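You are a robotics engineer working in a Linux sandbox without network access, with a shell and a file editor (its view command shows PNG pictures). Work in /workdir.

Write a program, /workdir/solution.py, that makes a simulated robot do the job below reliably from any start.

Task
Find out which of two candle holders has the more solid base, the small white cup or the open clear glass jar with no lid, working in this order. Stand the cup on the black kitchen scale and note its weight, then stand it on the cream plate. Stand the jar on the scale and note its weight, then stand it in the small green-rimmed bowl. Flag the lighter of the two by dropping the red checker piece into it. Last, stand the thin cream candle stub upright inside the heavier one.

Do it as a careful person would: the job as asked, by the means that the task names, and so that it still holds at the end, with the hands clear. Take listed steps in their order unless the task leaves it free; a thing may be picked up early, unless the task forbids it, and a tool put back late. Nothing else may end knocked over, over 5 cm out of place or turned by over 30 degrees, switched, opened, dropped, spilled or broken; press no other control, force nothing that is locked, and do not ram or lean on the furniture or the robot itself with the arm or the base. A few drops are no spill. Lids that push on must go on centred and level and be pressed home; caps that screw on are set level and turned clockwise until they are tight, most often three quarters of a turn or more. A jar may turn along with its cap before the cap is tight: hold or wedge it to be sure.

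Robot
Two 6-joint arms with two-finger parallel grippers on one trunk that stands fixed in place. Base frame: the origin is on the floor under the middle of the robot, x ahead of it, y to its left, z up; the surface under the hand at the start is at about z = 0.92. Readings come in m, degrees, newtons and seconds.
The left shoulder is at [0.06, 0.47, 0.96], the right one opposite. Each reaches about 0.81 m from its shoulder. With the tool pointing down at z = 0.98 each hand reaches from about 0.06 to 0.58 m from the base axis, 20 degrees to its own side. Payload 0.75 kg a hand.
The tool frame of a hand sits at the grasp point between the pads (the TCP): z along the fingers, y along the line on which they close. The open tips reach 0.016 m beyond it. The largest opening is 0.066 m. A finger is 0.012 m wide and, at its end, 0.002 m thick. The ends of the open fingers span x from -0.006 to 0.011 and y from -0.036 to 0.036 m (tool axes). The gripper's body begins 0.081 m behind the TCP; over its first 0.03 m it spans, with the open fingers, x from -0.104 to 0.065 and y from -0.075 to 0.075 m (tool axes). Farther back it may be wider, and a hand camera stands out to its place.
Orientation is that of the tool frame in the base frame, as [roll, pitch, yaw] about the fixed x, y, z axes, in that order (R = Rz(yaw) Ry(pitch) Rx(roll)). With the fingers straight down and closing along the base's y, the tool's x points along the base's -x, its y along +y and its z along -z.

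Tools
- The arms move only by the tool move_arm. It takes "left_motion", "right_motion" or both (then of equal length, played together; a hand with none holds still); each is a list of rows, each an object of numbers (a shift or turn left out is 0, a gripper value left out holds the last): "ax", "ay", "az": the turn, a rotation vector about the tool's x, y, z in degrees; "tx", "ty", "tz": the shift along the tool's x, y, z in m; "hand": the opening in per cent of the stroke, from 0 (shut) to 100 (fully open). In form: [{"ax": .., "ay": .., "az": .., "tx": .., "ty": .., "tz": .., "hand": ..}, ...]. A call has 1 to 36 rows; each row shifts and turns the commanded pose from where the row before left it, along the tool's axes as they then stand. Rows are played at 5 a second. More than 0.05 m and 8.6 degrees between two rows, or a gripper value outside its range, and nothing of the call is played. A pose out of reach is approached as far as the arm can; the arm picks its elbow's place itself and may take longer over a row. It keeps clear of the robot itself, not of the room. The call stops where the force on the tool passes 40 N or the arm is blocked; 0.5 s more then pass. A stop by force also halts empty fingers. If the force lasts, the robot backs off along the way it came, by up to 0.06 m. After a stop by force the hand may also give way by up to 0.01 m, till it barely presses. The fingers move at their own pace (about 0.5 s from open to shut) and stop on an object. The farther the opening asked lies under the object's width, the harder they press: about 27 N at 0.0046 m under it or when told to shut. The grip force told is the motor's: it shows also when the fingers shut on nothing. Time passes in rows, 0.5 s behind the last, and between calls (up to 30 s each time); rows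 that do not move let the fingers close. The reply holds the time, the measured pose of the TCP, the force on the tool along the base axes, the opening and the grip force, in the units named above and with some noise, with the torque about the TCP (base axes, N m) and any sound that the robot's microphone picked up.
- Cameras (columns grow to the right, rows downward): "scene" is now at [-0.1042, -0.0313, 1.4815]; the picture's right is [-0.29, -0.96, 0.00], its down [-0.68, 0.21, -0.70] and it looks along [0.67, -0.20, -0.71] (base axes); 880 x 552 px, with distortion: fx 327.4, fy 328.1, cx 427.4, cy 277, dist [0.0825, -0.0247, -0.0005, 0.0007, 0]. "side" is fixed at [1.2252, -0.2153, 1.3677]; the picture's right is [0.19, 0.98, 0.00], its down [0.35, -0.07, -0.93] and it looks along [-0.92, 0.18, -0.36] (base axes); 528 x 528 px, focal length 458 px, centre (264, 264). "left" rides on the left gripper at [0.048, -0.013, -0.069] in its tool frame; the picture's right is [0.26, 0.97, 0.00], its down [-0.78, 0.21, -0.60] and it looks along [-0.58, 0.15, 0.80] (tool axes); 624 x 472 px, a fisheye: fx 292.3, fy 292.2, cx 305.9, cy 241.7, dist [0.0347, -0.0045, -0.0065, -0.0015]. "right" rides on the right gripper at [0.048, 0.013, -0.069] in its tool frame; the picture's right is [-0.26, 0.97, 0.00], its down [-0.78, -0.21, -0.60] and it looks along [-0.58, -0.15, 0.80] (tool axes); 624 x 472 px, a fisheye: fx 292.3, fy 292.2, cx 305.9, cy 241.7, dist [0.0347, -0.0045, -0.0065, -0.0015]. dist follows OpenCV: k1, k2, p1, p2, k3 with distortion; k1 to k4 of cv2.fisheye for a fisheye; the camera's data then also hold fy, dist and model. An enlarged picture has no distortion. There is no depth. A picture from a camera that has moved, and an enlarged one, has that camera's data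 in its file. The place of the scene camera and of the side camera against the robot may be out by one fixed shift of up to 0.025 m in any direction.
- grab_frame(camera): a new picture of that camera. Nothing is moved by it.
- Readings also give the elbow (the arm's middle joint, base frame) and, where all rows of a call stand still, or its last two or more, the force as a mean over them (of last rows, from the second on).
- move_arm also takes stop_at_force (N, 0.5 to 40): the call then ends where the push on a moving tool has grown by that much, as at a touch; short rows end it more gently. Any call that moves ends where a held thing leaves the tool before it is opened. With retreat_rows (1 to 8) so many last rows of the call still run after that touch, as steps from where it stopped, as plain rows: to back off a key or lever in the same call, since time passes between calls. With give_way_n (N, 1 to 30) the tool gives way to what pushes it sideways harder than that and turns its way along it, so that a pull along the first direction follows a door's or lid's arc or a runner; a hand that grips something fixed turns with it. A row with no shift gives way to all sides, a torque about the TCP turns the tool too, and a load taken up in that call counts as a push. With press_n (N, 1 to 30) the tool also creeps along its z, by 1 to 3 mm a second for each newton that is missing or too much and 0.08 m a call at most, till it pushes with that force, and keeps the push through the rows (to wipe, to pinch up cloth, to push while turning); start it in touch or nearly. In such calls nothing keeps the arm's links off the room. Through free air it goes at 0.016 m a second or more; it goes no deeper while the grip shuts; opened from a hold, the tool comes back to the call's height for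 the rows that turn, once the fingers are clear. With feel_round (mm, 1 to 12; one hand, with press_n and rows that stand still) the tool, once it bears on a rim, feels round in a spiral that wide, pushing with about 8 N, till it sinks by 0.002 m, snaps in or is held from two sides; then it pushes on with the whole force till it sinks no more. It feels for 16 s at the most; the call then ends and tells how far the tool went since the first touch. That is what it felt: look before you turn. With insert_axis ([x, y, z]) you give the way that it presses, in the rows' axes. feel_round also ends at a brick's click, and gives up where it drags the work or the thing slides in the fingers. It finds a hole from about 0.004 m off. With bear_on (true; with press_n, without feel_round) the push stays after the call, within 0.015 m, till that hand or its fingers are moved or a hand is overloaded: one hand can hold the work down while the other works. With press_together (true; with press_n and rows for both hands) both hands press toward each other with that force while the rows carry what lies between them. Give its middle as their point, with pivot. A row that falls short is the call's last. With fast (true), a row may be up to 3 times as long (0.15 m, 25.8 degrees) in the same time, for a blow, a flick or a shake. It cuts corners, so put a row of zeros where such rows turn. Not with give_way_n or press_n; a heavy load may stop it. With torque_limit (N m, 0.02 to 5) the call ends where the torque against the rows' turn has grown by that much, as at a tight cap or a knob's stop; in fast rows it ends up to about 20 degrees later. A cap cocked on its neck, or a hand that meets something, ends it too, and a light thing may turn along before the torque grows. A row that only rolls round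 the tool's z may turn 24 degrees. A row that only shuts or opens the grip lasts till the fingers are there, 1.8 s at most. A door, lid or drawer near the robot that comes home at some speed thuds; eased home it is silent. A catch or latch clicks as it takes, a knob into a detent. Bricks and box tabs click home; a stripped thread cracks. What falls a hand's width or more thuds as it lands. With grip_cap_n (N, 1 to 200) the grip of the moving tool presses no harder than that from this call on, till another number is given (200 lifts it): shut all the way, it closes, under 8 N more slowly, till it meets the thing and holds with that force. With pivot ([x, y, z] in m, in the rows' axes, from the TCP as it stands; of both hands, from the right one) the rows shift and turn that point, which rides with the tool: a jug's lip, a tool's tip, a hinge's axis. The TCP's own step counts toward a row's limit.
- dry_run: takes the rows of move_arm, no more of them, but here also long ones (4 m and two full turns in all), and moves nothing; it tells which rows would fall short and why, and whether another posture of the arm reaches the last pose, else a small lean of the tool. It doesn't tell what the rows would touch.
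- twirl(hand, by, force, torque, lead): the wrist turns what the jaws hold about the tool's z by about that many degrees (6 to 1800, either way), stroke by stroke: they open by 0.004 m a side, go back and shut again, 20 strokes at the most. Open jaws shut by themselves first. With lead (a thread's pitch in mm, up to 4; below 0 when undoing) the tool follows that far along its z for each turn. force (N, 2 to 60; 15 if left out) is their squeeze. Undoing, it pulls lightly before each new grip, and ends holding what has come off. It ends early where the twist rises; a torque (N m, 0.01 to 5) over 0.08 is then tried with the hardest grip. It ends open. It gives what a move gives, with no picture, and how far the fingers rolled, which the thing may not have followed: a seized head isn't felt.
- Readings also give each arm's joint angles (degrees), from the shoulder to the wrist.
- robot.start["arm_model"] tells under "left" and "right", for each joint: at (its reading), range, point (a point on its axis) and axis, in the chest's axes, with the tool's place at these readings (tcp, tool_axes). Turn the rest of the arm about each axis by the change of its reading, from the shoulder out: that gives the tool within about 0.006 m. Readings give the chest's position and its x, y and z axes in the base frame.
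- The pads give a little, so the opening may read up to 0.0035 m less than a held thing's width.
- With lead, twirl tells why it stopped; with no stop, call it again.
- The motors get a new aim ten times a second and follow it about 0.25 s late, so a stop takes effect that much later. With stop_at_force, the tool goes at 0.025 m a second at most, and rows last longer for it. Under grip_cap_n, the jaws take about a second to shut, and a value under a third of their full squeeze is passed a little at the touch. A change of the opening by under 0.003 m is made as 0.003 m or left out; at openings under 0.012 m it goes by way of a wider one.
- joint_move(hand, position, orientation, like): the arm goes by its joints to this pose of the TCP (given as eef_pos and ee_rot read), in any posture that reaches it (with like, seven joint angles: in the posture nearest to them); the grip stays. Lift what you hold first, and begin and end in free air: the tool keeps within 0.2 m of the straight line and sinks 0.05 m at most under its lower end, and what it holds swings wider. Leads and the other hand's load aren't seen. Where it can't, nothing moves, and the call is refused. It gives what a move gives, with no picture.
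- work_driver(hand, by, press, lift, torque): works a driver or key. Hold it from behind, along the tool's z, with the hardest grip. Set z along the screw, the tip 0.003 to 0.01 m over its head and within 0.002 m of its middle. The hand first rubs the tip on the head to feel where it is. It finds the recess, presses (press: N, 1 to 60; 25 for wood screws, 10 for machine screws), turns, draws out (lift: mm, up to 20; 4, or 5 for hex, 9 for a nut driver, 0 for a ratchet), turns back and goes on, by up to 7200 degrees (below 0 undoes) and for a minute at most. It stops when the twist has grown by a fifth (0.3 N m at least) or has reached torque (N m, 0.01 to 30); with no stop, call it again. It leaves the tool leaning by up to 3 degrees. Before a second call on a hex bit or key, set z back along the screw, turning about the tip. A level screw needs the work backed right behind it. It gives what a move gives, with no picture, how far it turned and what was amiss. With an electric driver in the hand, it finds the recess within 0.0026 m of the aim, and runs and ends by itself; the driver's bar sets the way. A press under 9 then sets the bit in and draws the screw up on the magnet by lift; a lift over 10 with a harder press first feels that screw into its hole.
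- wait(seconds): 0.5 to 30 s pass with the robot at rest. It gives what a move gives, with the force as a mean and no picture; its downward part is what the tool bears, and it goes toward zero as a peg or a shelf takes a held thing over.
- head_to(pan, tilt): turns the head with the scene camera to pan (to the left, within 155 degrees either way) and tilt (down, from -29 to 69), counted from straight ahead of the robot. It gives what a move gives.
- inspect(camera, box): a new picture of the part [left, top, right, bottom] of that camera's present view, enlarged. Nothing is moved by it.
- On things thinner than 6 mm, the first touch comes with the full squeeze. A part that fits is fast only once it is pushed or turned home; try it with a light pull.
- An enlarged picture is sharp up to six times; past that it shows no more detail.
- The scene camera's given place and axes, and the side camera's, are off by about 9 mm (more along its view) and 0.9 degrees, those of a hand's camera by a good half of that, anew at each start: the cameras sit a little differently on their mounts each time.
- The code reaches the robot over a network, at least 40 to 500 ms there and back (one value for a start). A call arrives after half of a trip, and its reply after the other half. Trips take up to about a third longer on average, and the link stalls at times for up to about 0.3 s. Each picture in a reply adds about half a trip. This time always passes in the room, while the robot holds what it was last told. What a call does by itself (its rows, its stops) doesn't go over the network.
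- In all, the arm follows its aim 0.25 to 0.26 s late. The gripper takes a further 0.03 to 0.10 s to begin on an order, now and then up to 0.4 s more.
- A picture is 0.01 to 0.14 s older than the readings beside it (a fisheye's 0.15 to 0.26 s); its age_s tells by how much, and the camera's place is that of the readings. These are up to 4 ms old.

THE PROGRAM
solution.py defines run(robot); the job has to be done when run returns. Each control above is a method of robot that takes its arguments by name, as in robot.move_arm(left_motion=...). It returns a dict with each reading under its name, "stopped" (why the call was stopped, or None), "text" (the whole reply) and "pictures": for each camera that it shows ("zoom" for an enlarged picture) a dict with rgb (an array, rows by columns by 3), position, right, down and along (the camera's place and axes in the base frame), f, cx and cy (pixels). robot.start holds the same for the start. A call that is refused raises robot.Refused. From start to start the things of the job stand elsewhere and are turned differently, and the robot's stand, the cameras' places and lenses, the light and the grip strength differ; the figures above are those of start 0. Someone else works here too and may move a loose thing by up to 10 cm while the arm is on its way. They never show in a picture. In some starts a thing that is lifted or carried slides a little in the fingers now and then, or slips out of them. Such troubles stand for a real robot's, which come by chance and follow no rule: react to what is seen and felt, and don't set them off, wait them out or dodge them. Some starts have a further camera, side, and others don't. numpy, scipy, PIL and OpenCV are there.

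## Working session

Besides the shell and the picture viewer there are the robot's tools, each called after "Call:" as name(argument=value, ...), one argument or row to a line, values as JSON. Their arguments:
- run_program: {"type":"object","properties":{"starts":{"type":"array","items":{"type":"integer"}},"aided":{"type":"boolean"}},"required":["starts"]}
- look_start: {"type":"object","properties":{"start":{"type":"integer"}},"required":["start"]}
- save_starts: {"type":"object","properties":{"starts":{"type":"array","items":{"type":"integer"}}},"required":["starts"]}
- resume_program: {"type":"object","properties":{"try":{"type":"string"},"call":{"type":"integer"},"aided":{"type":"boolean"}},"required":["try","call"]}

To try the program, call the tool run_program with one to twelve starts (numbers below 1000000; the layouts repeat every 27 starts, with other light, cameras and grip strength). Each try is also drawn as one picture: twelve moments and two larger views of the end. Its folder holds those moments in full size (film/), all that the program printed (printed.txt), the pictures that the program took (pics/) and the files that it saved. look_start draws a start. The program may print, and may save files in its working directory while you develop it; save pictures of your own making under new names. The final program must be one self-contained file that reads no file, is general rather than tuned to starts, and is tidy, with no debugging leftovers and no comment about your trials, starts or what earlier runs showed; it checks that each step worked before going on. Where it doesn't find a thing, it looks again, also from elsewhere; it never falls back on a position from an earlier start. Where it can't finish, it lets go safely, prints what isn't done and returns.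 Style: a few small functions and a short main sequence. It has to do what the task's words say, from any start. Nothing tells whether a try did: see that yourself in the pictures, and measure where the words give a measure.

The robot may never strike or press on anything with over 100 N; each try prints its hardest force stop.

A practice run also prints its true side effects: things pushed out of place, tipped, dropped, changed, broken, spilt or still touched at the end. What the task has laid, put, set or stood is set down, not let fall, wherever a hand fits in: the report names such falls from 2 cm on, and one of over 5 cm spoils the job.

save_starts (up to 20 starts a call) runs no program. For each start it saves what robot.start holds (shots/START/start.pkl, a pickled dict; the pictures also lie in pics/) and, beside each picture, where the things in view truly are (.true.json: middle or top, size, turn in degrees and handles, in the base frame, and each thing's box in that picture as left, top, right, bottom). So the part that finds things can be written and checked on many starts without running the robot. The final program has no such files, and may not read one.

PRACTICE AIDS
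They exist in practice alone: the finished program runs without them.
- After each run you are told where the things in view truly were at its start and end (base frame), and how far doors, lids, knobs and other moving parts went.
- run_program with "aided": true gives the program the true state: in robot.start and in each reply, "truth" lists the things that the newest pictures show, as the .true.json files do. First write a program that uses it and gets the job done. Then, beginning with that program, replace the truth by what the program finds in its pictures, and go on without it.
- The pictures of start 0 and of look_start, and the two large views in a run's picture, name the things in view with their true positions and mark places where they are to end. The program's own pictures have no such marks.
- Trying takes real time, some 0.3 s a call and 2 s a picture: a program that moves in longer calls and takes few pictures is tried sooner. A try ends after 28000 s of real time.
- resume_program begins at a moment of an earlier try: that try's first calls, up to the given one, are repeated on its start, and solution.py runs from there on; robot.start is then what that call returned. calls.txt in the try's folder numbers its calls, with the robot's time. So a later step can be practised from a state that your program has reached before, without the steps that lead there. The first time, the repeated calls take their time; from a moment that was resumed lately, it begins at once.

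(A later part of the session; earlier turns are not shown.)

```bash
cd /workdir; cat dev/main.py
```

```text
"""Weighs the cup and the jar, flags the lighter with the checker and stands the candle in the heavier.

Things are found by fitting their outlines to the edges in a picture: roughly with the head's
camera, finely with the hand's. A thing's place is the middle of its top. Units: m and radians.
"""
from collections import namedtuple
from contextlib import suppress
from dataclasses import dataclass
from itertools import product

import cv2
import numpy as np
from numpy.linalg import norm
from scipy import ndimage
from scipy.spatial.transform import Rotation

TABLE = 0.92
AREA_MIDDLE, AREA_HALF = np.array([0.49, -0.07, TABLE]), np.array([0.3, 0.5, 0])
UP = np.array([0.0, 0.0, 1.0])
LEVEL, ANY_LEAN = Rotation.identity(), (1.75, 1.75, 0)
ATTEMPTS = 6
RNG = np.random.default_rng(0)
SHARES = np.linspace(0.04, 0.96, 12)

# Joint offsets under gravity, and the play that friction adds against the direction of motion.
SAG = np.radians([0, -1.6, -0.4, 0, -0.15, 0])
PLAY = np.radians([0.11, 1.0, 0.4, 0.1, 0.18, 0.12])

# In the tool frame: where the fingers nip, the camera, a finger's outline and corners, the hand.
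NIP, CAMERA = np.array([0.0026, 0, 0.0135]), np.array([0.048, 0, -0.069])
FINGER_OUTLINE = np.array([[-0.0149, 0.0035, -0.0185], [-0.0022, 0, 0.0165], [0.0074, 0, 0.0165],
                           [0.0074, 0.0024, 0.0165], [0.0145, 0.0172, -0.0185]])
FINGER_CORNERS = np.array([[x, y, 0.0165 - back] for back in (0, 0.012, 0.025, 0.04, 0.06)
                           for x in (-0.0022 - 0.36 * back, 0.0074 + 0.25 * back)
                           for y in (0.1 * back, 0.0024 + 0.42 * back)])
HAND_BODY = np.array([[x, y, z] for x, half, z in ((0.064, 0.025, -0.068), (0.025, 0.075, -0.075),
                                                   (-0.025, 0.075, -0.075), (-0.104, 0.025, -0.081),
                                                   (0.035, 0.035, -0.13), (0.035, 0.035, -0.19))
                      for y in np.linspace(-half, half, 4)])

GLYPHS = """
.+###+. ..##+.. .+###+. .+###+. ...+##. +#####+ .+###+. ####### .+###+. .+###+. .###+##
+##+##+ ####+.. +##+### +##+##+ ...###. +#++++. +##++#+ +++++## +##.+#+ ###+##+ ##+.+##
##+..## +.+#+.. ++...## ++...## ..####. +#+.... ##..... ....##. ##...## ##...## ##...##
##...## ..+#+.. ....+## ....##. .+#.##. +#####+ ##+##+. ...+#+. .##+##. ##...## ##...##
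##...## ..+#+.. ...+##. ..+##+. .#+.##. +#+.+## ###+##+ ...##.. .#####. +##+### ##...##
##...## ..+#+.. ..##+.. ....+#+ ##..##. .....## ##...## ..##+.. +#+..## .+##+## +######
##+..## ..+#+.. .##+... ++...## ####### ++...## ##...## ..##... ##...## .....## ..+..##
+##+##+ ..###.. ###+++. ###+### ....##. ###+##+ +##+### .+##... +#+.+## +#++##. .#+.+#+
.+###+. ####### ####### .+###+. ....##. .+###+. .+###+. .+#+... .+###+. .+###+. .+###+."""

# Mixes of red, green and blue in which a thing stands out from what is around it.
PALE, CREAM, RED, DARK = (-0.4, 0, 1), (0.1, 0, 0.8), (0.6, -1, 0), (-0.4, 0, 0)

# A curve on a round thing, each value given for both ends. Its angle from the side that faces the
# camera is `graze` times the angle of the silhouette plus `turn`. It is shifted outward in the
# picture by `swell`; `sign` tells whether the tint rises (1) or falls (-1) inward, or either (0).
Curve = namedtuple("Curve", "radius height graze turn swell sign", defaults=(0, 0, 0, 1))
# Where the fingers nip (ahead, aside, up from the top), their opening before and after in per
# cent, the least width that they read when they hold, and how much the grip is disliked.
Grip = namedtuple("Grip", "spot opening release least_width cost")
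Fit = namedtuple("Fit", "match top rot")


class Setback(Exception):
    """A step did not work out."""


@dataclass(eq=False)
class Thing:
    """A round thing."""

    name: str
    height: float
    radius: float
    tint: tuple
    least_match: float
    curves: list = ()
    floor: float = 0  # height of the surface on which it takes other things
    mouth: float = 0  # radius within which it takes them
    grips: list = ()
    handle: list = ()  # points along it, from the top
    clear: bool = False
    top: np.ndarray = None
    rot: Rotation = LEVEL
    under: "Thing" = None

    @property
    def leans(self):
        return slant(self.rot)[1] > 0.1

    def spot(self, points):
        return self.top + np.reshape(points, (-1, 3)) @ self.rot.as_matrix().T

    def seat(self):
        """The point on which another thing is to stand."""
        return self.top + UP * (self.floor - self.height)

    def distance(self, points, core=(0, 0)):
        """How far points are from the body, whose hollow counts as a cone; negative inside it."""
        local = (points - self.top) @ self.rot.as_matrix()
        out, up = norm(np.maximum(abs(local[..., :2]) - core, 0), axis=-1), local[..., 2] + self.height
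        outside = np.maximum(out - self.radius, abs(up - self.height / 2) - self.height / 2)
        wall = np.arctan2(self.height - self.floor, self.radius - self.mouth)
        inside = np.minimum(up - self.floor, (up - self.floor) * np.cos(wall) + (self.mouth - out) * np.sin(wall))
        return np.maximum(outside, inside) if self.mouth else outside

    def outline(self, x, y, z):
        """Points by view, curve and point, seen from these places; their swell and sign.

        A curve that is out of sight shrinks to a point.
        """
        ends = np.array([[np.broadcast_to(value, 2) for value in curve] for curve in self.curves])
        radius, height, graze, turn, swell, sign = (ends[..., :1] + np.diff(ends) * SHARES).swapaxes(0, 1)
        silhouette = np.arccos(np.minimum(radius / np.hypot(x, y), 0.6))
        angle = np.arctan2(y, x) + graze * silhouette + turn * (self.clear | (z > 0.002))
        return radius * np.exp(1j * np.float32(angle)), height - self.height, swell, sign


class Scale(Thing):
    """A flat slab with a display near its front edge."""

    HALF, PAN, DISPLAY, DISPLAY_HALF = (0.11, 0.085), 0.018, -0.086, (0.0126, 0.0303)

    def seat(self):
        return self.spot([self.PAN, 0, 0])[0]

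    def distance(self, points, core=HALF):
        return super().distance(points, core)

    def outline(self, x, y, z):
        """The display, and those edges of the slab that do not show its side and shadow."""
        normals = 1j ** np.arange(4)[:, None]
        square = normals * (1 + 1.7j * (SHARES - 0.5))
        slab, display = (square.real * a + 1j * square.imag * b for a, b in (self.HALF, self.DISPLAY_HALF))
        sharp = x * normals.real + y * normals.imag < 0.15
        edges = np.concatenate(np.broadcast_arrays(slab * sharp, display + self.DISPLAY), axis=1)
        return edges, 0, 0, np.repeat([[1], [-1]], 4, axis=0)


def ring(radius, height, sign, swell=0):
    return [Curve(radius, height, 0, half, swell, sign) for half in ((-np.pi, 0), (0, np.pi))]


def drum(radii, heights):
    """The near edge of the base, one side, the far edge of the top and the other side."""
    return [Curve(radii[0], heights[0], (-1, 1)), Curve(radii, heights, 1),
            Curve(radii[1], heights[1], (1, -1), (0, 2 * np.pi)), Curve(radii[::-1], heights[::-1], -1)]


def describe_things():
    beads = [curve for height in (0.0875, 0.0823, 0.0775, 0.002) for sign in (1, -1)
             for curve in ring(0.028, height, sign, 0.0014 * sign)]
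    wick = [Curve(0, (0.063, 0.069), swell=0.0007 * sign, sign=-sign) for sign in (1, -1)]
    astride = [Grip((-short, 0, -depth), 100, 100, 0.054, cost)
               for short, depth, cost in ((0, 0.022, 0), (0, 0.012, 0.25), (0.007, 0.008, 1))]
    handle = [[0.045, 0, -0.011], [0.058, 0, -0.014], [0.065, 0, -0.025], [0.058, 0, -0.039]]
    return [
        Scale("scale", 0.018, 0.002, DARK, 0.3, floor=0.018, mouth=0.07),
        Thing("plate", 0.024, 0.1, PALE, 0.25, ring(0.099, 0.022, 1), floor=0.005, mouth=0.06),
        Thing("bowl", 0.045, 0.061, CREAM, 0.24, ring(0.057, 0.045, 1) + ring(0.061, 0.044, 0),
              floor=0.007, mouth=0.055),
        Thing("jar", 0.089, 0.034, PALE, 0.19, beads, floor=0.004, mouth=0.0245,
              grips=[Grip((0, 0, -0.012), 100, 100, 0.048, 0)], clear=True),
        Thing("cup", 0.058, 0.0312, PALE, 0.27, drum((0.0297, 0.0312), (0, 0.058)) + ring(0.0272, 0.058, -1),
              floor=0.009, mouth=0.0272, grips=astride, handle=handle),
        Thing("checker", 0.009, 0.015, RED, 0.22, drum((0.0146, 0.0146), (0.001, 0.0075))[::2],
              grips=[Grip((0, 0, -0.0035), 75, 53, 0.023, 0)]),
        Thing("candle", 0.063, 0.0093, PALE, 0.27,
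              drum((0.009, 0.009), (0, 0.0625)) + [Curve(0.0088, 0.063, (-1, 1), sign=0)] + wick,
              grips=[Grip((0, 0, -0.014), 70, 46, 0.013, 0)]),
    ]


def heading(yaw):
    return Rotation.from_rotvec(UP * yaw)


def pointing(yaw, tilt):
    """The tool leaning from straight down toward the yaw, its fingers closing level."""
    return Rotation.from_euler("ZY", [yaw, np.pi - tilt])


def slant(rot):
    """Toward which yaw a turned thing leans, and how far."""
    x, y, z = rot.apply(UP)
    return np.arctan2(y, x), np.arctan2(np.hypot(x, y), z)


def way_out(rot):
    """The line along which a hand comes and goes, scaled to a unit of height."""
    return UP - rot.apply(UP) * [1, 1, 0] / max(-rot.apply(UP)[2] - 0.1, 0.6)


def fingers(width):
    return [(FINGER_CORNERS + [0, width / 2, 0]) * [1, side, 1] for side in (1, -1)]


def search(score, spread, tries):
    """Differential evolution for the best score within plus or minus the spread."""
    pool = RNG.uniform(-1, 1, (tries, len(spread))) * spread
    marks = np.concatenate([score(part) for part in np.array_split(pool, tries // 500)])
    best = np.argsort(-marks)[:120]
    pool, marks = pool[best], marks[best]
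    for _ in range(90):
        leaders = pool[RNG.choice(np.argsort(-marks)[:20], len(pool))]
        step = leaders - pool + RNG.permutation(pool) - RNG.permutation(pool)
        trial = np.clip(pool + RNG.uniform(0.1, 0.9, (len(pool), 1)) * step, -spread, spread)
        fresh = score(trial)
        better = fresh > marks
        pool[better], marks[better] = trial[better], fresh[better]
    return pool[marks.argmax()], marks.max()


class View:
    """A picture with its camera. Colours are judged against the wood of the table."""

    def __init__(self, picture):
        self.picture = picture
        self.eye = np.array(picture["position"])
        self.axes = np.array([picture[key] for key in ("right", "down", "along")])
        rgb = np.float32(picture["rgb"]) + 1
        warmth = rgb[..., 1] - rgb[..., 2]
        wood = np.median(rgb[warmth >= np.percentile(warmth, 88)], axis=0)
        red, green, blue = cv2.split(cv2.GaussianBlur(rgb / wood, None, 1) + 0.05)
        self.colour = rgb / wood[0]
        self.redder = np.clip((0.92 - green / red) / 0.15, 0, 1)
        self.greyer = np.clip((blue / red - 1.15) / 0.35, 0, 1)

    def project(self, points):
        """Pixels as complex numbers: column + 1j * row."""
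        lens = self.picture
        fisheye = lens.get("model") == "fisheye"
        x, y, z = np.tensordot(np.float32(self.axes), np.float32(points - self.eye), (1, -1))
        off = np.hypot(x, y) + 1e-9
        slope = np.arctan2(off, z) if fisheye else off / np.maximum(z, 0.01)
        terms = np.float32([1, *lens.get("dist", [])[:4 if fisheye else 2]])
        gain = slope * np.polyval(terms[::-1], slope ** 2) / off
        return lens["cx"] + lens["f"] * gain * x + 1j * (lens["cy"] + lens.get("fy", lens["f"]) * gain * y)

    @staticmethod
    def sample(image, pixels):
        return cv2.remap(image, np.float32(pixels.real), np.float32(pixels.imag), cv2.INTER_LINEAR)

    def hide(self, points):
        """Disregards the part of the picture that the points span."""
        pixels = self.project(points)
        hull = cv2.convexHull(np.int32(np.c_[pixels.real, pixels.imag]))
        cv2.fillConvexPoly(self.greyer, hull, 0)
        cv2.polylines(self.greyer, [hull], True, 0, 14)

    def hide_unchanged(self, earlier):
        change = abs(cv2.GaussianBlur(self.colour - earlier.colour, None, 2)).max(-1)
        changed = cv2.dilate(change, np.ones((15, 15))) > 0.08
        self.greyer, self.redder = self.greyer * changed, self.redder * changed

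    def edges(self, tint):
        """Two fields of edge directions: the slope of the tint, and that of any colour, unsigned."""
        down, right = np.gradient(cv2.GaussianBlur(self.colour, None, 1.2), axis=(0, 1))
        slope = right + 1j * down
        fields = (slope @ np.float32(tint), 0.01), ((slope ** 2).sum(-1), 0.015 ** 2)
        likely = cv2.dilate(self.redder if tint == RED else self.greyer, np.ones((9, 9)))
        sharp = np.dstack([likely * field / (cv2.dilate(abs(field), np.ones((7, 7))) + faint)
                           for field, faint in fields]).view(np.float32)
        return 0.75 * (sharp + cv2.GaussianBlur(sharp, None, 4))

    def match(self, edges, points, swell=0, sign=1):
        """How well each set of curves lies on the edges, up to about 1."""
        pixels = self.project(points)
        along = np.gradient(pixels, axis=-1)
        inward = -1j * along / (abs(along) + 1e-6)
        pixels = pixels - inward * swell * self.picture["f"] / norm(points[:, :, :1] - self.eye, axis=-1)
        seen = self.sample(edges, pixels.reshape(len(points), -1)).view(np.complex64).reshape(*pixels.shape, 2)
        return ((0.62 * sign * seen[..., 0] + 0.38 * seen[..., 1] * inward.conj()) * inward.conj()).real.mean((1, 2))

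    def find(self, thing, top, shifts, turns=(0, 0, 0), rot=LEVEL):
        """The thing's best pose within shifts and turns of a guess, along its axes and about its middle."""
        edges, half = self.edges(thing.tint), UP * thing.height / 2

        def place(poses):
            turned = Rotation.from_rotvec(poses[..., 3:])
            return top + rot.apply(poses[..., :3] + turned.apply(half) - half), rot * turned

        def score(poses):
            tops, rots = place(poses)
            tops, matrices = tops[:, None, None], rots.as_matrix()[:, None]
            flat, rise, swell, sign = thing.outline(*np.moveaxis((self.eye - tops) @ matrices, -1, 0))
            points = np.stack(np.broadcast_arrays(flat.real, flat.imag, rise), -1)
            return self.match(edges, tops + points @ matrices.swapaxes(2, 3), swell, sign)

        pose, match = search(score, np.r_[shifts, turns], 40000 if max(shifts) > 0.03 else 8000)
        return Fit(match, *place(pose))

    def at_height(self, point, height):
        """The point at that height on the same line of sight."""
        return self.eye + (point - self.eye) * (height - self.eye[2]) / (point[2] - self.eye[2])

    def with_handle(self, cup):
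        """The cup's turn, rolled about its axis to where the handle shows."""
        rots = [cup.rot * heading(turn) for turn in np.radians(np.arange(0, 360, 4))]
        arcs = np.array([cup.top + rot.apply(cup.handle) for rot in rots])
        paleness = self.sample(cv2.GaussianBlur(self.colour @ np.float32(PALE), None, 1.5), self.project(arcs))
< truncated lines 304-537 >
...p is not None]

    def zoom(self, middle=AREA_MIDDLE + UP * 0.04, half=AREA_HALF * 0.85 + UP * 0.06):
        pixels = self.wide.project(middle + np.array(list(product((-1, 0, 1), repeat=3))) * half)
        rows, columns, _ = self.wide.colour.shape
        box = np.clip([pixels.real.min(), pixels.imag.min(), pixels.real.max(), pixels.imag.max()],
                      0, [columns - 1, rows - 1] * 2)
        view = View(self.robot.inspect(camera="scene", box=[int(edge) for edge in box])["pictures"]["zoom"])
        view.eye = view.eye + UP * self.eye_rise
        return view

    def views(self):
        """Pictures of the table: the whole of it, then its halves, then from each hand."""
        self.whole = self.zoom()
        yield self.whole
        for side in (1, -1):
            yield self.zoom(AREA_MIDDLE + [0, 0.22 * side, 0.04], [0.3, 0.3, 0.06])
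        for arm in self.arms:
            rot = pointing(arm.bearing(AREA_MIDDLE), 0.5)
            arm.reach(AREA_MIDDLE + way_out(rot) * 0.22 - rot.apply(UP) * [0.15, 0.15, 0], rot, 0.15, 0.02)
            view = arm.view()
            arm.go_home()
            yield view

    def survey(self, *needed):
        """Finds all that stands anew, and looks further for as long as a needed thing is missing."""
        missing = [thing for thing in self.things if not thing.leans]
        for view in self.views():
            missing = [thing for thing in missing if not self.locate(view, thing) and thing in needed]
            if not missing:
                return
        raise Setback("cannot find the " + " or the ".join(thing.name for thing in missing))

    def locate(self, view, thing):
        """Finds a standing thing; where it was before goes first if it matches about as well."""
        rise, turns = (0.035, (0, 0, 0.2)) if isinstance(thing, Scale) else (0.012, (0, 0, 0))
        fit = view.find(thing, AREA_MIDDLE + UP * thing.height, AREA_HALF + UP * rise, turns)
        if thing.top is not None:
            nearby = view.find(thing, thing.top, (0.025, 0.025, rise), turns)
            fit = nearby if 1.3 * nearby.match > fit.match else fit
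        if fit.match < thing.least_match:
            return False
        if isinstance(thing, Scale) and thing.top is None:
            self.eye_rise = TABLE + thing.height - fit.top[2]
            view.eye, fit = view.eye + UP * self.eye_rise, fit._replace(top=fit.top + UP * self.eye_rise)
        self.settle(view, thing, fit)
        return True

    def settle(self, view, thing, fit):
        """Slides a found thing along the line of sight until it rests on what is beneath it."""
        _, lean = slant(fit.rot)
        half = fit.rot.apply(UP * thing.height / 2)
        rise = abs(half[2]) + thing.radius * np.sin(lean)
        middle, thing.under = view.at_height(fit.top - half, TABLE + rise), None
        for other in self.others(thing):
            resting = view.at_height(middle, other.seat()[2] + rise)
            if other.mouth > thing.radius and other.distance(np.r_[resting[:2], other.seat()[2] - 0.002]) < 0:
                seated = norm((resting - other.seat())[:2]) < other.mouth - thing.radius + 0.005
                middle, thing.under = resting, other if seated and lean < 0.1 else None
        thing.top, thing.rot = middle + half, fit.rot
        if thing.handle:
            thing.rot = view.with_handle(thing)

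    def trace(self, thing):
        """Looks closely at where the table has changed, for a thing that may have fallen over."""
        view = self.zoom()
        view.hide_unchanged(self.whole)
        fit = view.find(thing, AREA_MIDDLE + UP * thing.height, AREA_HALF, ANY_LEAN)
        top, rot = (fit.top, fit.rot) if fit.match > thing.least_match / 2 else (thing.top, thing.rot)
        top = top + (UP - rot.apply(UP)) * thing.height / 2
        view = self.zoom(top - UP * thing.height / 2, [0.14, 0.14, 0.02])
        upright, free = (view.find(thing, top, (0.04, 0.04, 0.02), turns) for turns in ((0, 0, 0), ANY_LEAN))
        fallen = free.match > max(1.2 * upright.match, thing.least_match)
        self.settle(view, thing, free if fallen else upright)

    def confirm(self, place):
        """Makes sure that a place is still there, with the arm over it."""
        fit = self.zoom(place.top, [0.2, 0.2, 0]).find(place, place.top, (0.015, 0.01, 0.012), rot=place.rot)
        if fit.match < place.least_match:
            raise Setback(f"the {place.name} is not where it was")

    def read(self, scale):
        """The weight in grams, once the display has shown the same twice running."""
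        middle, last = scale.spot([scale.DISPLAY, 0, 0])[0], None
        for _ in range(ATTEMPTS):
            text = self.zoom(middle, [0.04, 0.06, 0]).text(middle, scale.rot)
            grams = int(text[:-1]) if text[:-1].isdigit() and text.endswith("g") else None
            if grams and last and abs(grams - last) <= 1:
                return grams
            last = grams
            self.robot.wait(seconds=1)
        raise Setback("the scale shows no steady weight")


class Carry:
    """One way of taking a thing to a place: which arm, which grip, and how the hand is turned."""

    def __init__(self, table, thing, place, arm, grip, tilt):
        self.table, self.thing, self.place, self.arm, self.grip = table, thing, place, arm, grip
        self.hold = NIP - pointing(0, tilt).inv().apply(grip.spot)
        self.narrow = place.mouth < 0.06
        self.pick_rot = self.put_rot = pointing(0, tilt)
        self.cost = grip.cost + 0.8 * tilt + 40 * self.narrow * max(0, tilt - 0.75) ** 2

    def hand_at(self, top, rot):
        return top - rot.apply(self.hold)

    def hand_points(self, top, rot, opening):
        return self.hand_at(top, rot) + rot.apply(np.vstack(fingers(0.00066 * opening) + [HAND_BODY]))

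    def goal(self):
        """Where the thing's top is to be let go, and whether the fingers get deep enough to stand it."""
        top = self.place.seat() + UP * self.thing.height
        dip = (self.place.mouth - self.thing.radius - 0.009) / 0.42
        short = self.place.top[2] - dip - (top[2] + self.grip.spot[2])
        return top + UP * max(short, 0), short <= 0

    def trouble(self, top, rot, opening, handle):
        """How awkward a pose of the hand is for the arm, and how near it comes to anything."""
        stages = [top + way_out(rot) * height for height in (0, 0.03, 0.1)]
        angles = [self.arm.angles(self.hand_at(stage, rot), rot) for stage in stages[::2]]
        points = np.vstack([self.hand_points(stage, rot, opening) for stage in stages[1::-1]])
        gaps = [other.distance(points).min() - 0.012 for other in self.table.others(self.thing)]
        gaps += [norm(points - point, axis=1).min() - 0.022 for point in handle]
        gaps += [points[-len(HAND_BODY):, 2].min() - TABLE - 0.012, 3 * (points[:, 2].min() - TABLE - 0.001)]
        return max(map(self.arm.joints.strain, angles)) + (min(0, *gaps) / 0.008) ** 2

    def best_turn(self, top, lean, rot, opening, handle=()):
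        """Swings the hand about the thing's axis to where it has least trouble, which adds to the cost."""
        base = Rotation.from_euler("ZY", lean or (self.arm.bearing(top), 0))
        rots = [base * heading(swing) * rot for swing in np.radians(range(0, 360, 10) if lean else range(-60, 61, 10))]
        troubles = [self.trouble(top, rot, opening, handle) for rot in rots]
        self.cost += min(troubles)
        return rots[np.argmin(troubles)]

    def work_out(self):
        """Chooses the hand's turn at both ends; gives the whole cost."""
        thing, grip = self.thing, self.grip
        lean = slant(thing.rot) if thing.leans else None
        self.pick_rot = self.best_turn(thing.top, lean, self.pick_rot, grip.opening, thing.spot(thing.handle))
        self.put_rot = self.best_turn(self.goal()[0], None, self.put_rot, grip.release)
        return self.cost

    def pick(self):
        """Comes down in stages, looking at the thing from each, and grips it."""
        arm, thing, rot = self.arm, self.thing, self.pick_rot
        depth = thing.radius if thing.leans else -self.grip.spot[2]
        far = max(0.08, TABLE + 0.15 - self.hand_at(thing.top, rot)[2])
        arm.reach(self.hand_at(thing.top, rot) + way_out(rot) * far, rot, 0.15, 0.01)
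        arm.look(thing, 0.03)
        arm.grip(self.grip.opening)
        for height in (depth + 0.018, depth / 2):
            arm.reach(self.hand_at(thing.top, rot) + way_out(rot) * height, rot)
            if arm.overlooks(thing.top):
                arm.look(thing, 0.012)
        arm.reach(self.hand_at(thing.top, rot), rot)
        arm.grip(0, self.grip.least_width)
        self.hold[::2] = arm.rot.inv().apply(thing.top - arm.pos)[::2]

    def travel(self, goal, rot):
        """Lifts the thing clear of all that is on the way and brings it over the goal, upright."""
        arm, thing = self.arm, self.thing
        start = arm.pos + arm.rot.apply(self.hold)
        around = np.array([heading(n * np.pi / 6).apply([1, 0, 0]) for n in range(12)])
        shape = np.vstack([around * thing.radius - UP * thing.height,
                           around * (0.07 if thing.handle else 0) - UP * 0.75 * thing.height,
                           *(self.hand_points(0 * UP, turned, self.grip.release) for turned in (arm.rot, rot))])
        swept = (np.linspace(start, goal, 30)[:, None] * [1, 1, 0] + shape).reshape(-1, 3)
        height = TABLE + 0.12 + thing.height if thing.leans else max(start[2], goal[2]) + 0.015
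        while any(other.distance(swept + UP * height).min() < 0.015 for other in self.table.others(thing)):
            height += 0.003
        arm.reach(arm.pos + UP * (height - start[2]), arm.rot, 0.05, 0.004)
        arm.reach(self.hand_at(np.r_[goal[:2], height], rot), rot, 0.1, 0.004)

    def level(self):
        """Measures how the thing hangs in the fingers; gives the hand's turn at which it is upright."""
        arm, thing = self.arm, self.thing
        top, (x, y, _) = arm.pos + arm.rot.apply(self.hold), arm.rot.apply([0, 1, 0])
        if thing.mouth and arm.overlooks(top):
            upright = heading(np.arctan2(-x, y))
            fit = arm.view().find(thing, top, (0.012, 0.004, 0.012), (0.1, 0.35, 0), upright)
            if fit.match > thing.least_match:
                self.hold = arm.rot.inv().apply(fit.top - arm.pos)
                if slant(fit.rot)[1] > 0.05:
                    return upright * fit.rot.inv() * arm.rot
        return arm.rot

    def lower(self, goal, stand):
        """Levels the thing, brings it down to the goal and lets go."""
        arm, rot = self.arm, self.level()
        pos = self.hand_at(goal, rot)
        arm.reach(np.r_[pos[:2], arm.pos[2]], rot, tolerance=0.003)
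        arm.reach(pos + UP * (0.01 if stand else 0), rot, tolerance=0.003)
        if stand and not arm.touch_down(0.025):
            raise Setback(f"the {self.thing.name} did not come to stand")
        self.let_go()

    def let_go(self):
        arm = self.arm
        arm.grip(max(self.grip.release, min(100, arm.width / 0.00066)))
        arm.move(arm.pos + way_out(arm.rot) * 0.05, arm.rot, 0.04)
        arm.grip(100)

    def put(self):
        thing, place = self.thing, self.place
        self.travel(self.goal()[0], self.put_rot)
        if self.narrow:
            self.arm.look(place, 0.03)
        elif place in self.table.things:
            self.table.confirm(place)
        self.lower(*self.goal())
        slack = place.mouth - thing.radius + 0.004
        fit = self.arm.view().find(thing, place.seat() + UP * thing.height, (slack, slack, 0.006), (0.06, 0.06, 0))
        thing.top, thing.rot = fit.top, LEVEL
        if fit.match < thing.least_match:
            raise Setback(f"the {thing.name} is not seen at the {place.name}")

    def back_out(self):
        """Sets what is still held down where it was, or failing that where it is, and lets go."""
        arm = self.arm
        for step in lambda: self.travel(self.thing.top, self.pick_rot), lambda: arm.touch_down(0.2):
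            with suppress(Setback):
                if arm.least_width:
                    step()
        self.let_go()

    def run(self):
        """Does the carry and tells whether it worked."""
        try:
            self.pick()
            self.put()
            done = True
        except Setback as setback:
            print(f"Looking again: {setback}.")
            self.back_out()
            done = False
        self.arm.go_home()
        return done


def plan(table, thing, place):
    """The best carry, or None if no arm reaches both ends."""
    options = product(table.arms, thing.grips, np.radians(range(6, 80, 4)))
    best = min((Carry(table, thing, place, *option) for option in options), key=Carry.work_out)
    return best if best.cost < 9 else None


def bring(table, thing, place):
    """Takes the thing to the place. Where one carry can't do that, it is first stood somewhere handy."""
    table.survey(thing, place)
    foot = np.r_[thing.top[:2], TABLE]
    stopover = table.things[0] if thing.mouth else Thing("table", 0, 0, DARK, 0, mouth=0.06, top=foot)
    for _ in range(ATTEMPTS):
        if thing.under is place:
            return
        carry = plan(table, thing, place) or plan(table, thing, stopover)
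        if carry is None:
            raise Setback(f"the {thing.name} is out of reach")
        if not carry.run():
            table.trace(thing)
        elif carry.place is place:
            return
        table.survey(thing, place)
    raise Setback(f"the {thing.name} did not get to the {place.name}")


def get_ready(robot):
    arms = [Arm(robot, side) for side in ("left", "right")]
    for arm in arms:
        arm.go_home()
        arm.grip(100)
        arm.find_camera()
    table = Table(robot, arms)
    table.survey(table.things[0])
    for arm in arms:
        arm.align(table.things[0])
        arm.go_home()
    return table


def run(robot):
    to_do = ["weigh the cup and stand it on the plate", "weigh the jar and stand it in the bowl",
             "drop the checker into the lighter", "stand the candle in the heavier"]
    try:
        table = get_ready(robot)
        scale, plate, bowl, jar, cup, checker, candle = table.things
        grams = {}
        for holder, place in (cup, plate), (jar, bowl):
            bring(table, holder, scale)
            grams[holder] = table.read(scale)
            print(f"The {holder.name} weighs {grams[holder]} g.")
            bring(table, holder, place)
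            to_do.pop(0)
        for thing, holder in zip((checker, candle), sorted(grams, key=grams.get)):
            bring(table, thing, holder)
            to_do.pop(0)
        print(f"The {max(grams, key=grams.get).name} has the more solid base.")
    except (Setback, robot.Refused) as setback:
        print(f"Stopped: {setback}. Not done: {'; '.join(to_do)}.")
```

```bash
cd /workdir; cat dev/rec2.py; ls runs | tail -20; cat dev/ed.py
```

```text
# ---- development recorder (never part of the final program) ----
import pickle as _pk, traceback as _tb
_dbg = open('debug.txt', 'w')
def _log(*a): print(*a, file=_dbg, flush=True)
def _mm(v): return '[' + ' '.join('%.1f' % (x * 1000) for x in v) + ']'
class Recorder:
    def __init__(s, robot):
        s._r = robot; s.start = robot.start; s.Refused = robot.Refused; s.n = 0; s.log = []; s.tag = ''
        s.truth = {t['name']: t for t in robot.start.get('truth', [])}
        s.last = {k: v for k, v in robot.start.items() if k not in ('pictures', 'text', 'truth')}
    def __getattr__(s, name):
        f = getattr(s._r, name)
        def call(**k):
            s.n += 1
            r = f(**k)
            fresh = {t['name']: t for t in r.get('truth', [])}
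            s.truth = {**s.truth, **fresh}
            s.last = {**s.last, **{a: v for a, v in r.items() if a not in ('pictures', 'text', 'truth')}}
            if r.get('stopped'): _log('STOP', s.n, r['stopped'][:110])
            for a, v in r.items():
                if 'sound' in a or 'heard' in a: _log('SOUND', s.n, a, v)
            s.log.append(dict(n=s.n, name=name, args=k, tag=s.tag, read=s.last, truth=s.truth, fresh=list(fresh), pics=list(r.get('pictures', {})), finds=[]))
            return r
        return call
def _wrap(cls, name, after=None, before=None):
    f = getattr(cls, name)
    def g(self, *a, **k):
        b = before(self, *a, **k) if before else None
        r = f(self, *a, **k)
        if after: after(self, r, b, *a, **k)
        return r
    setattr(cls, name, g)
_N = dict(cup='espresso cup', jar='mason jar', plate='side plate', bowl='pudding basin', checker='checker', candle='candle stub', scale='kitchen scale')
def _found(v, r, b, thing, top, shifts, turns=(0, 0, 0), rot=LEVEL):
    e = [e for e in REC.log if e['pics']][-1]; e['finds'].append(dict(name=thing.name, top=r.top, turn=r.rot.as_rotvec(), match=r.match, eye=v.eye, axes=v.axes, guess=top, shifts=shifts, turns=turns, rot=rot.as_rotvec(), **({'pos': v.pos} if hasattr(v, 'pos') else {})))
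    t = REC.truth.get(_N[thing.name]); s = ''
    if t and 'centre' in t:
        p = np.array(t['centre']) + UP * thing.height / 2 - (heading(np.radians(t['yaw'])).apply([0.0195, 0, 0]) if thing.name == 'cup' else 0); s = f"TRUE {_mm(p if t.get('tilt', 0) < 6 else t['centre'])} tilt {t.get('tilt')} yaw {t.get('yaw')}"
    _log(' ', 'scene' if e['args']['camera'] == 'scene' and REC.tag == 'survey' else 'find', e['n'], thing.name, _mm(r.top), 'd', _mm(r.top - top), np.round((r.rot * rot.inv()).as_rotvec(degrees=True), 1), 'm %.2f' % r.match, s)
_wrap(Arm, 'view', lambda s, r, b, *a, **k: setattr(r, 'pos', s.pos))
for _m in ('survey', 'trace', 'confirm', 'read'):
    _wrap(Table, _m, None, lambda s, *a, _m=_m, **k: (setattr(REC, 'tag', _m), _log(' ' + _m)))
def _candle(s):
    if s.thing.name == 'candle':
        a = s.arm; x, y, _ = a.rot.apply([0, 1, 0]); a.view().find(s.thing, a.pos + a.rot.apply(s.hold), (0.012, 0.002, 0.012), (0.02, 0.35, 0), heading(np.arctan2(-x, y)))
_wrap(Carry, 'level', None, _candle)
_wrap(View, 'find', _found)
_wrap(View, 'text', lambda v, r, b, *a: _log('text', r))
_wrap(Arm, 'move', lambda s, r, b, pos, rot, *a, **k: _log('    mv', REC.n, s.side[0], s.reply['time'], 'd', _mm(pos - b), 'err', _mm(s.pos - pos), '%.1f' % np.degrees((s.rot * rot.inv()).magnitude()), 'F', s.reply[s.side + '_force'], 'w', s.width), lambda s, *a, **k: s.pos)
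_wrap(Arm, 'grip', lambda s, r, b, o, *a: _log('  grip', REC.n, o, s.width, s.reply[s.side + '_finger_force'], 'shift', _mm(s.pos - b)), lambda s, *a: s.pos)
_wrap(Arm, 'align', lambda s, r, b, *a: _log('align', s.side, 'cam', _mm(s.camera_shift), 'offset', _mm(s.offset), np.round(s.skew.as_rotvec(degrees=True), 1)))
_wrap(Arm, 'touch_down', lambda s, r, b, *a: _log('  touch', r, _mm(s.pos - b)), lambda s, *a: s.pos)
def _carry(s):
    z = s.pick_rot.apply(UP); yaw = np.arctan2(z[1], z[0])
    _log('CARRY', REC.n, s.thing.name, s.place.name, s.arm.side, s.grip.spot, 'tilt %.0f swing %.0f handle %.0f cost %.2f' % (np.degrees(np.arccos(-z[2])), np.degrees(yaw - s.arm.bearing(s.thing.top)), (np.degrees(s.thing.rot.as_rotvec()[2] - yaw) + 180) % 360 - 180, s.cost), 'rot', np.round(s.thing.rot.as_rotvec(degrees=True)), 'skew', np.round(s.arm.skew.as_rotvec(degrees=True), 1))
_wrap(Carry, 'run', None, _carry)
for _m in ('pick', 'travel', 'lower', 'let_go'):
    _wrap(Carry, _m, None, lambda s, *a, _m=_m, **k: (setattr(REC, 'tag', f'{_m} {s.thing.name} {s.place.name}'), _log(' ' + _m)))
_init = Setback.__init__
Setback.__init__ = lambda s, m: (_log('SETBACK', REC.n, m), _init(s, m))[1]
_run = run
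def run(robot):
    global REC
    REC = Recorder(robot)
    try: _run(REC)
    finally: _pk.dump(REC.log, open('log.pkl', 'wb'))
014_start15
014_start18
014_start2
014_start6
014_start7
014_start8
015_start0
016_start3
017_start0
017_start1
017_start18
017_start2
017_start4
017_start5
017_start6
017_start7
018_start2
018_start5
018_start7
019_start2
class Ed:
    def __init__(s,f='/workdir/dev/main.py'): s.f=f; s.s=open(f).read()
    def rep(s,x,y):
        assert s.s.count(x)==1,(x,s.s.count(x)); s.s=s.s.replace(x,y)
    def span(s,a,b,y):
        assert s.s.count(a)==1,(a,s.s.count(a)); i=s.s.index(a); j=s.s.index(b,i+1) if b else len(s.s); s.s=s.s[:i]+y+s.s[j:]
    def save(s):
        compile(s.s,s.f,'exec'); open(s.f,'w').write(s.s)
```

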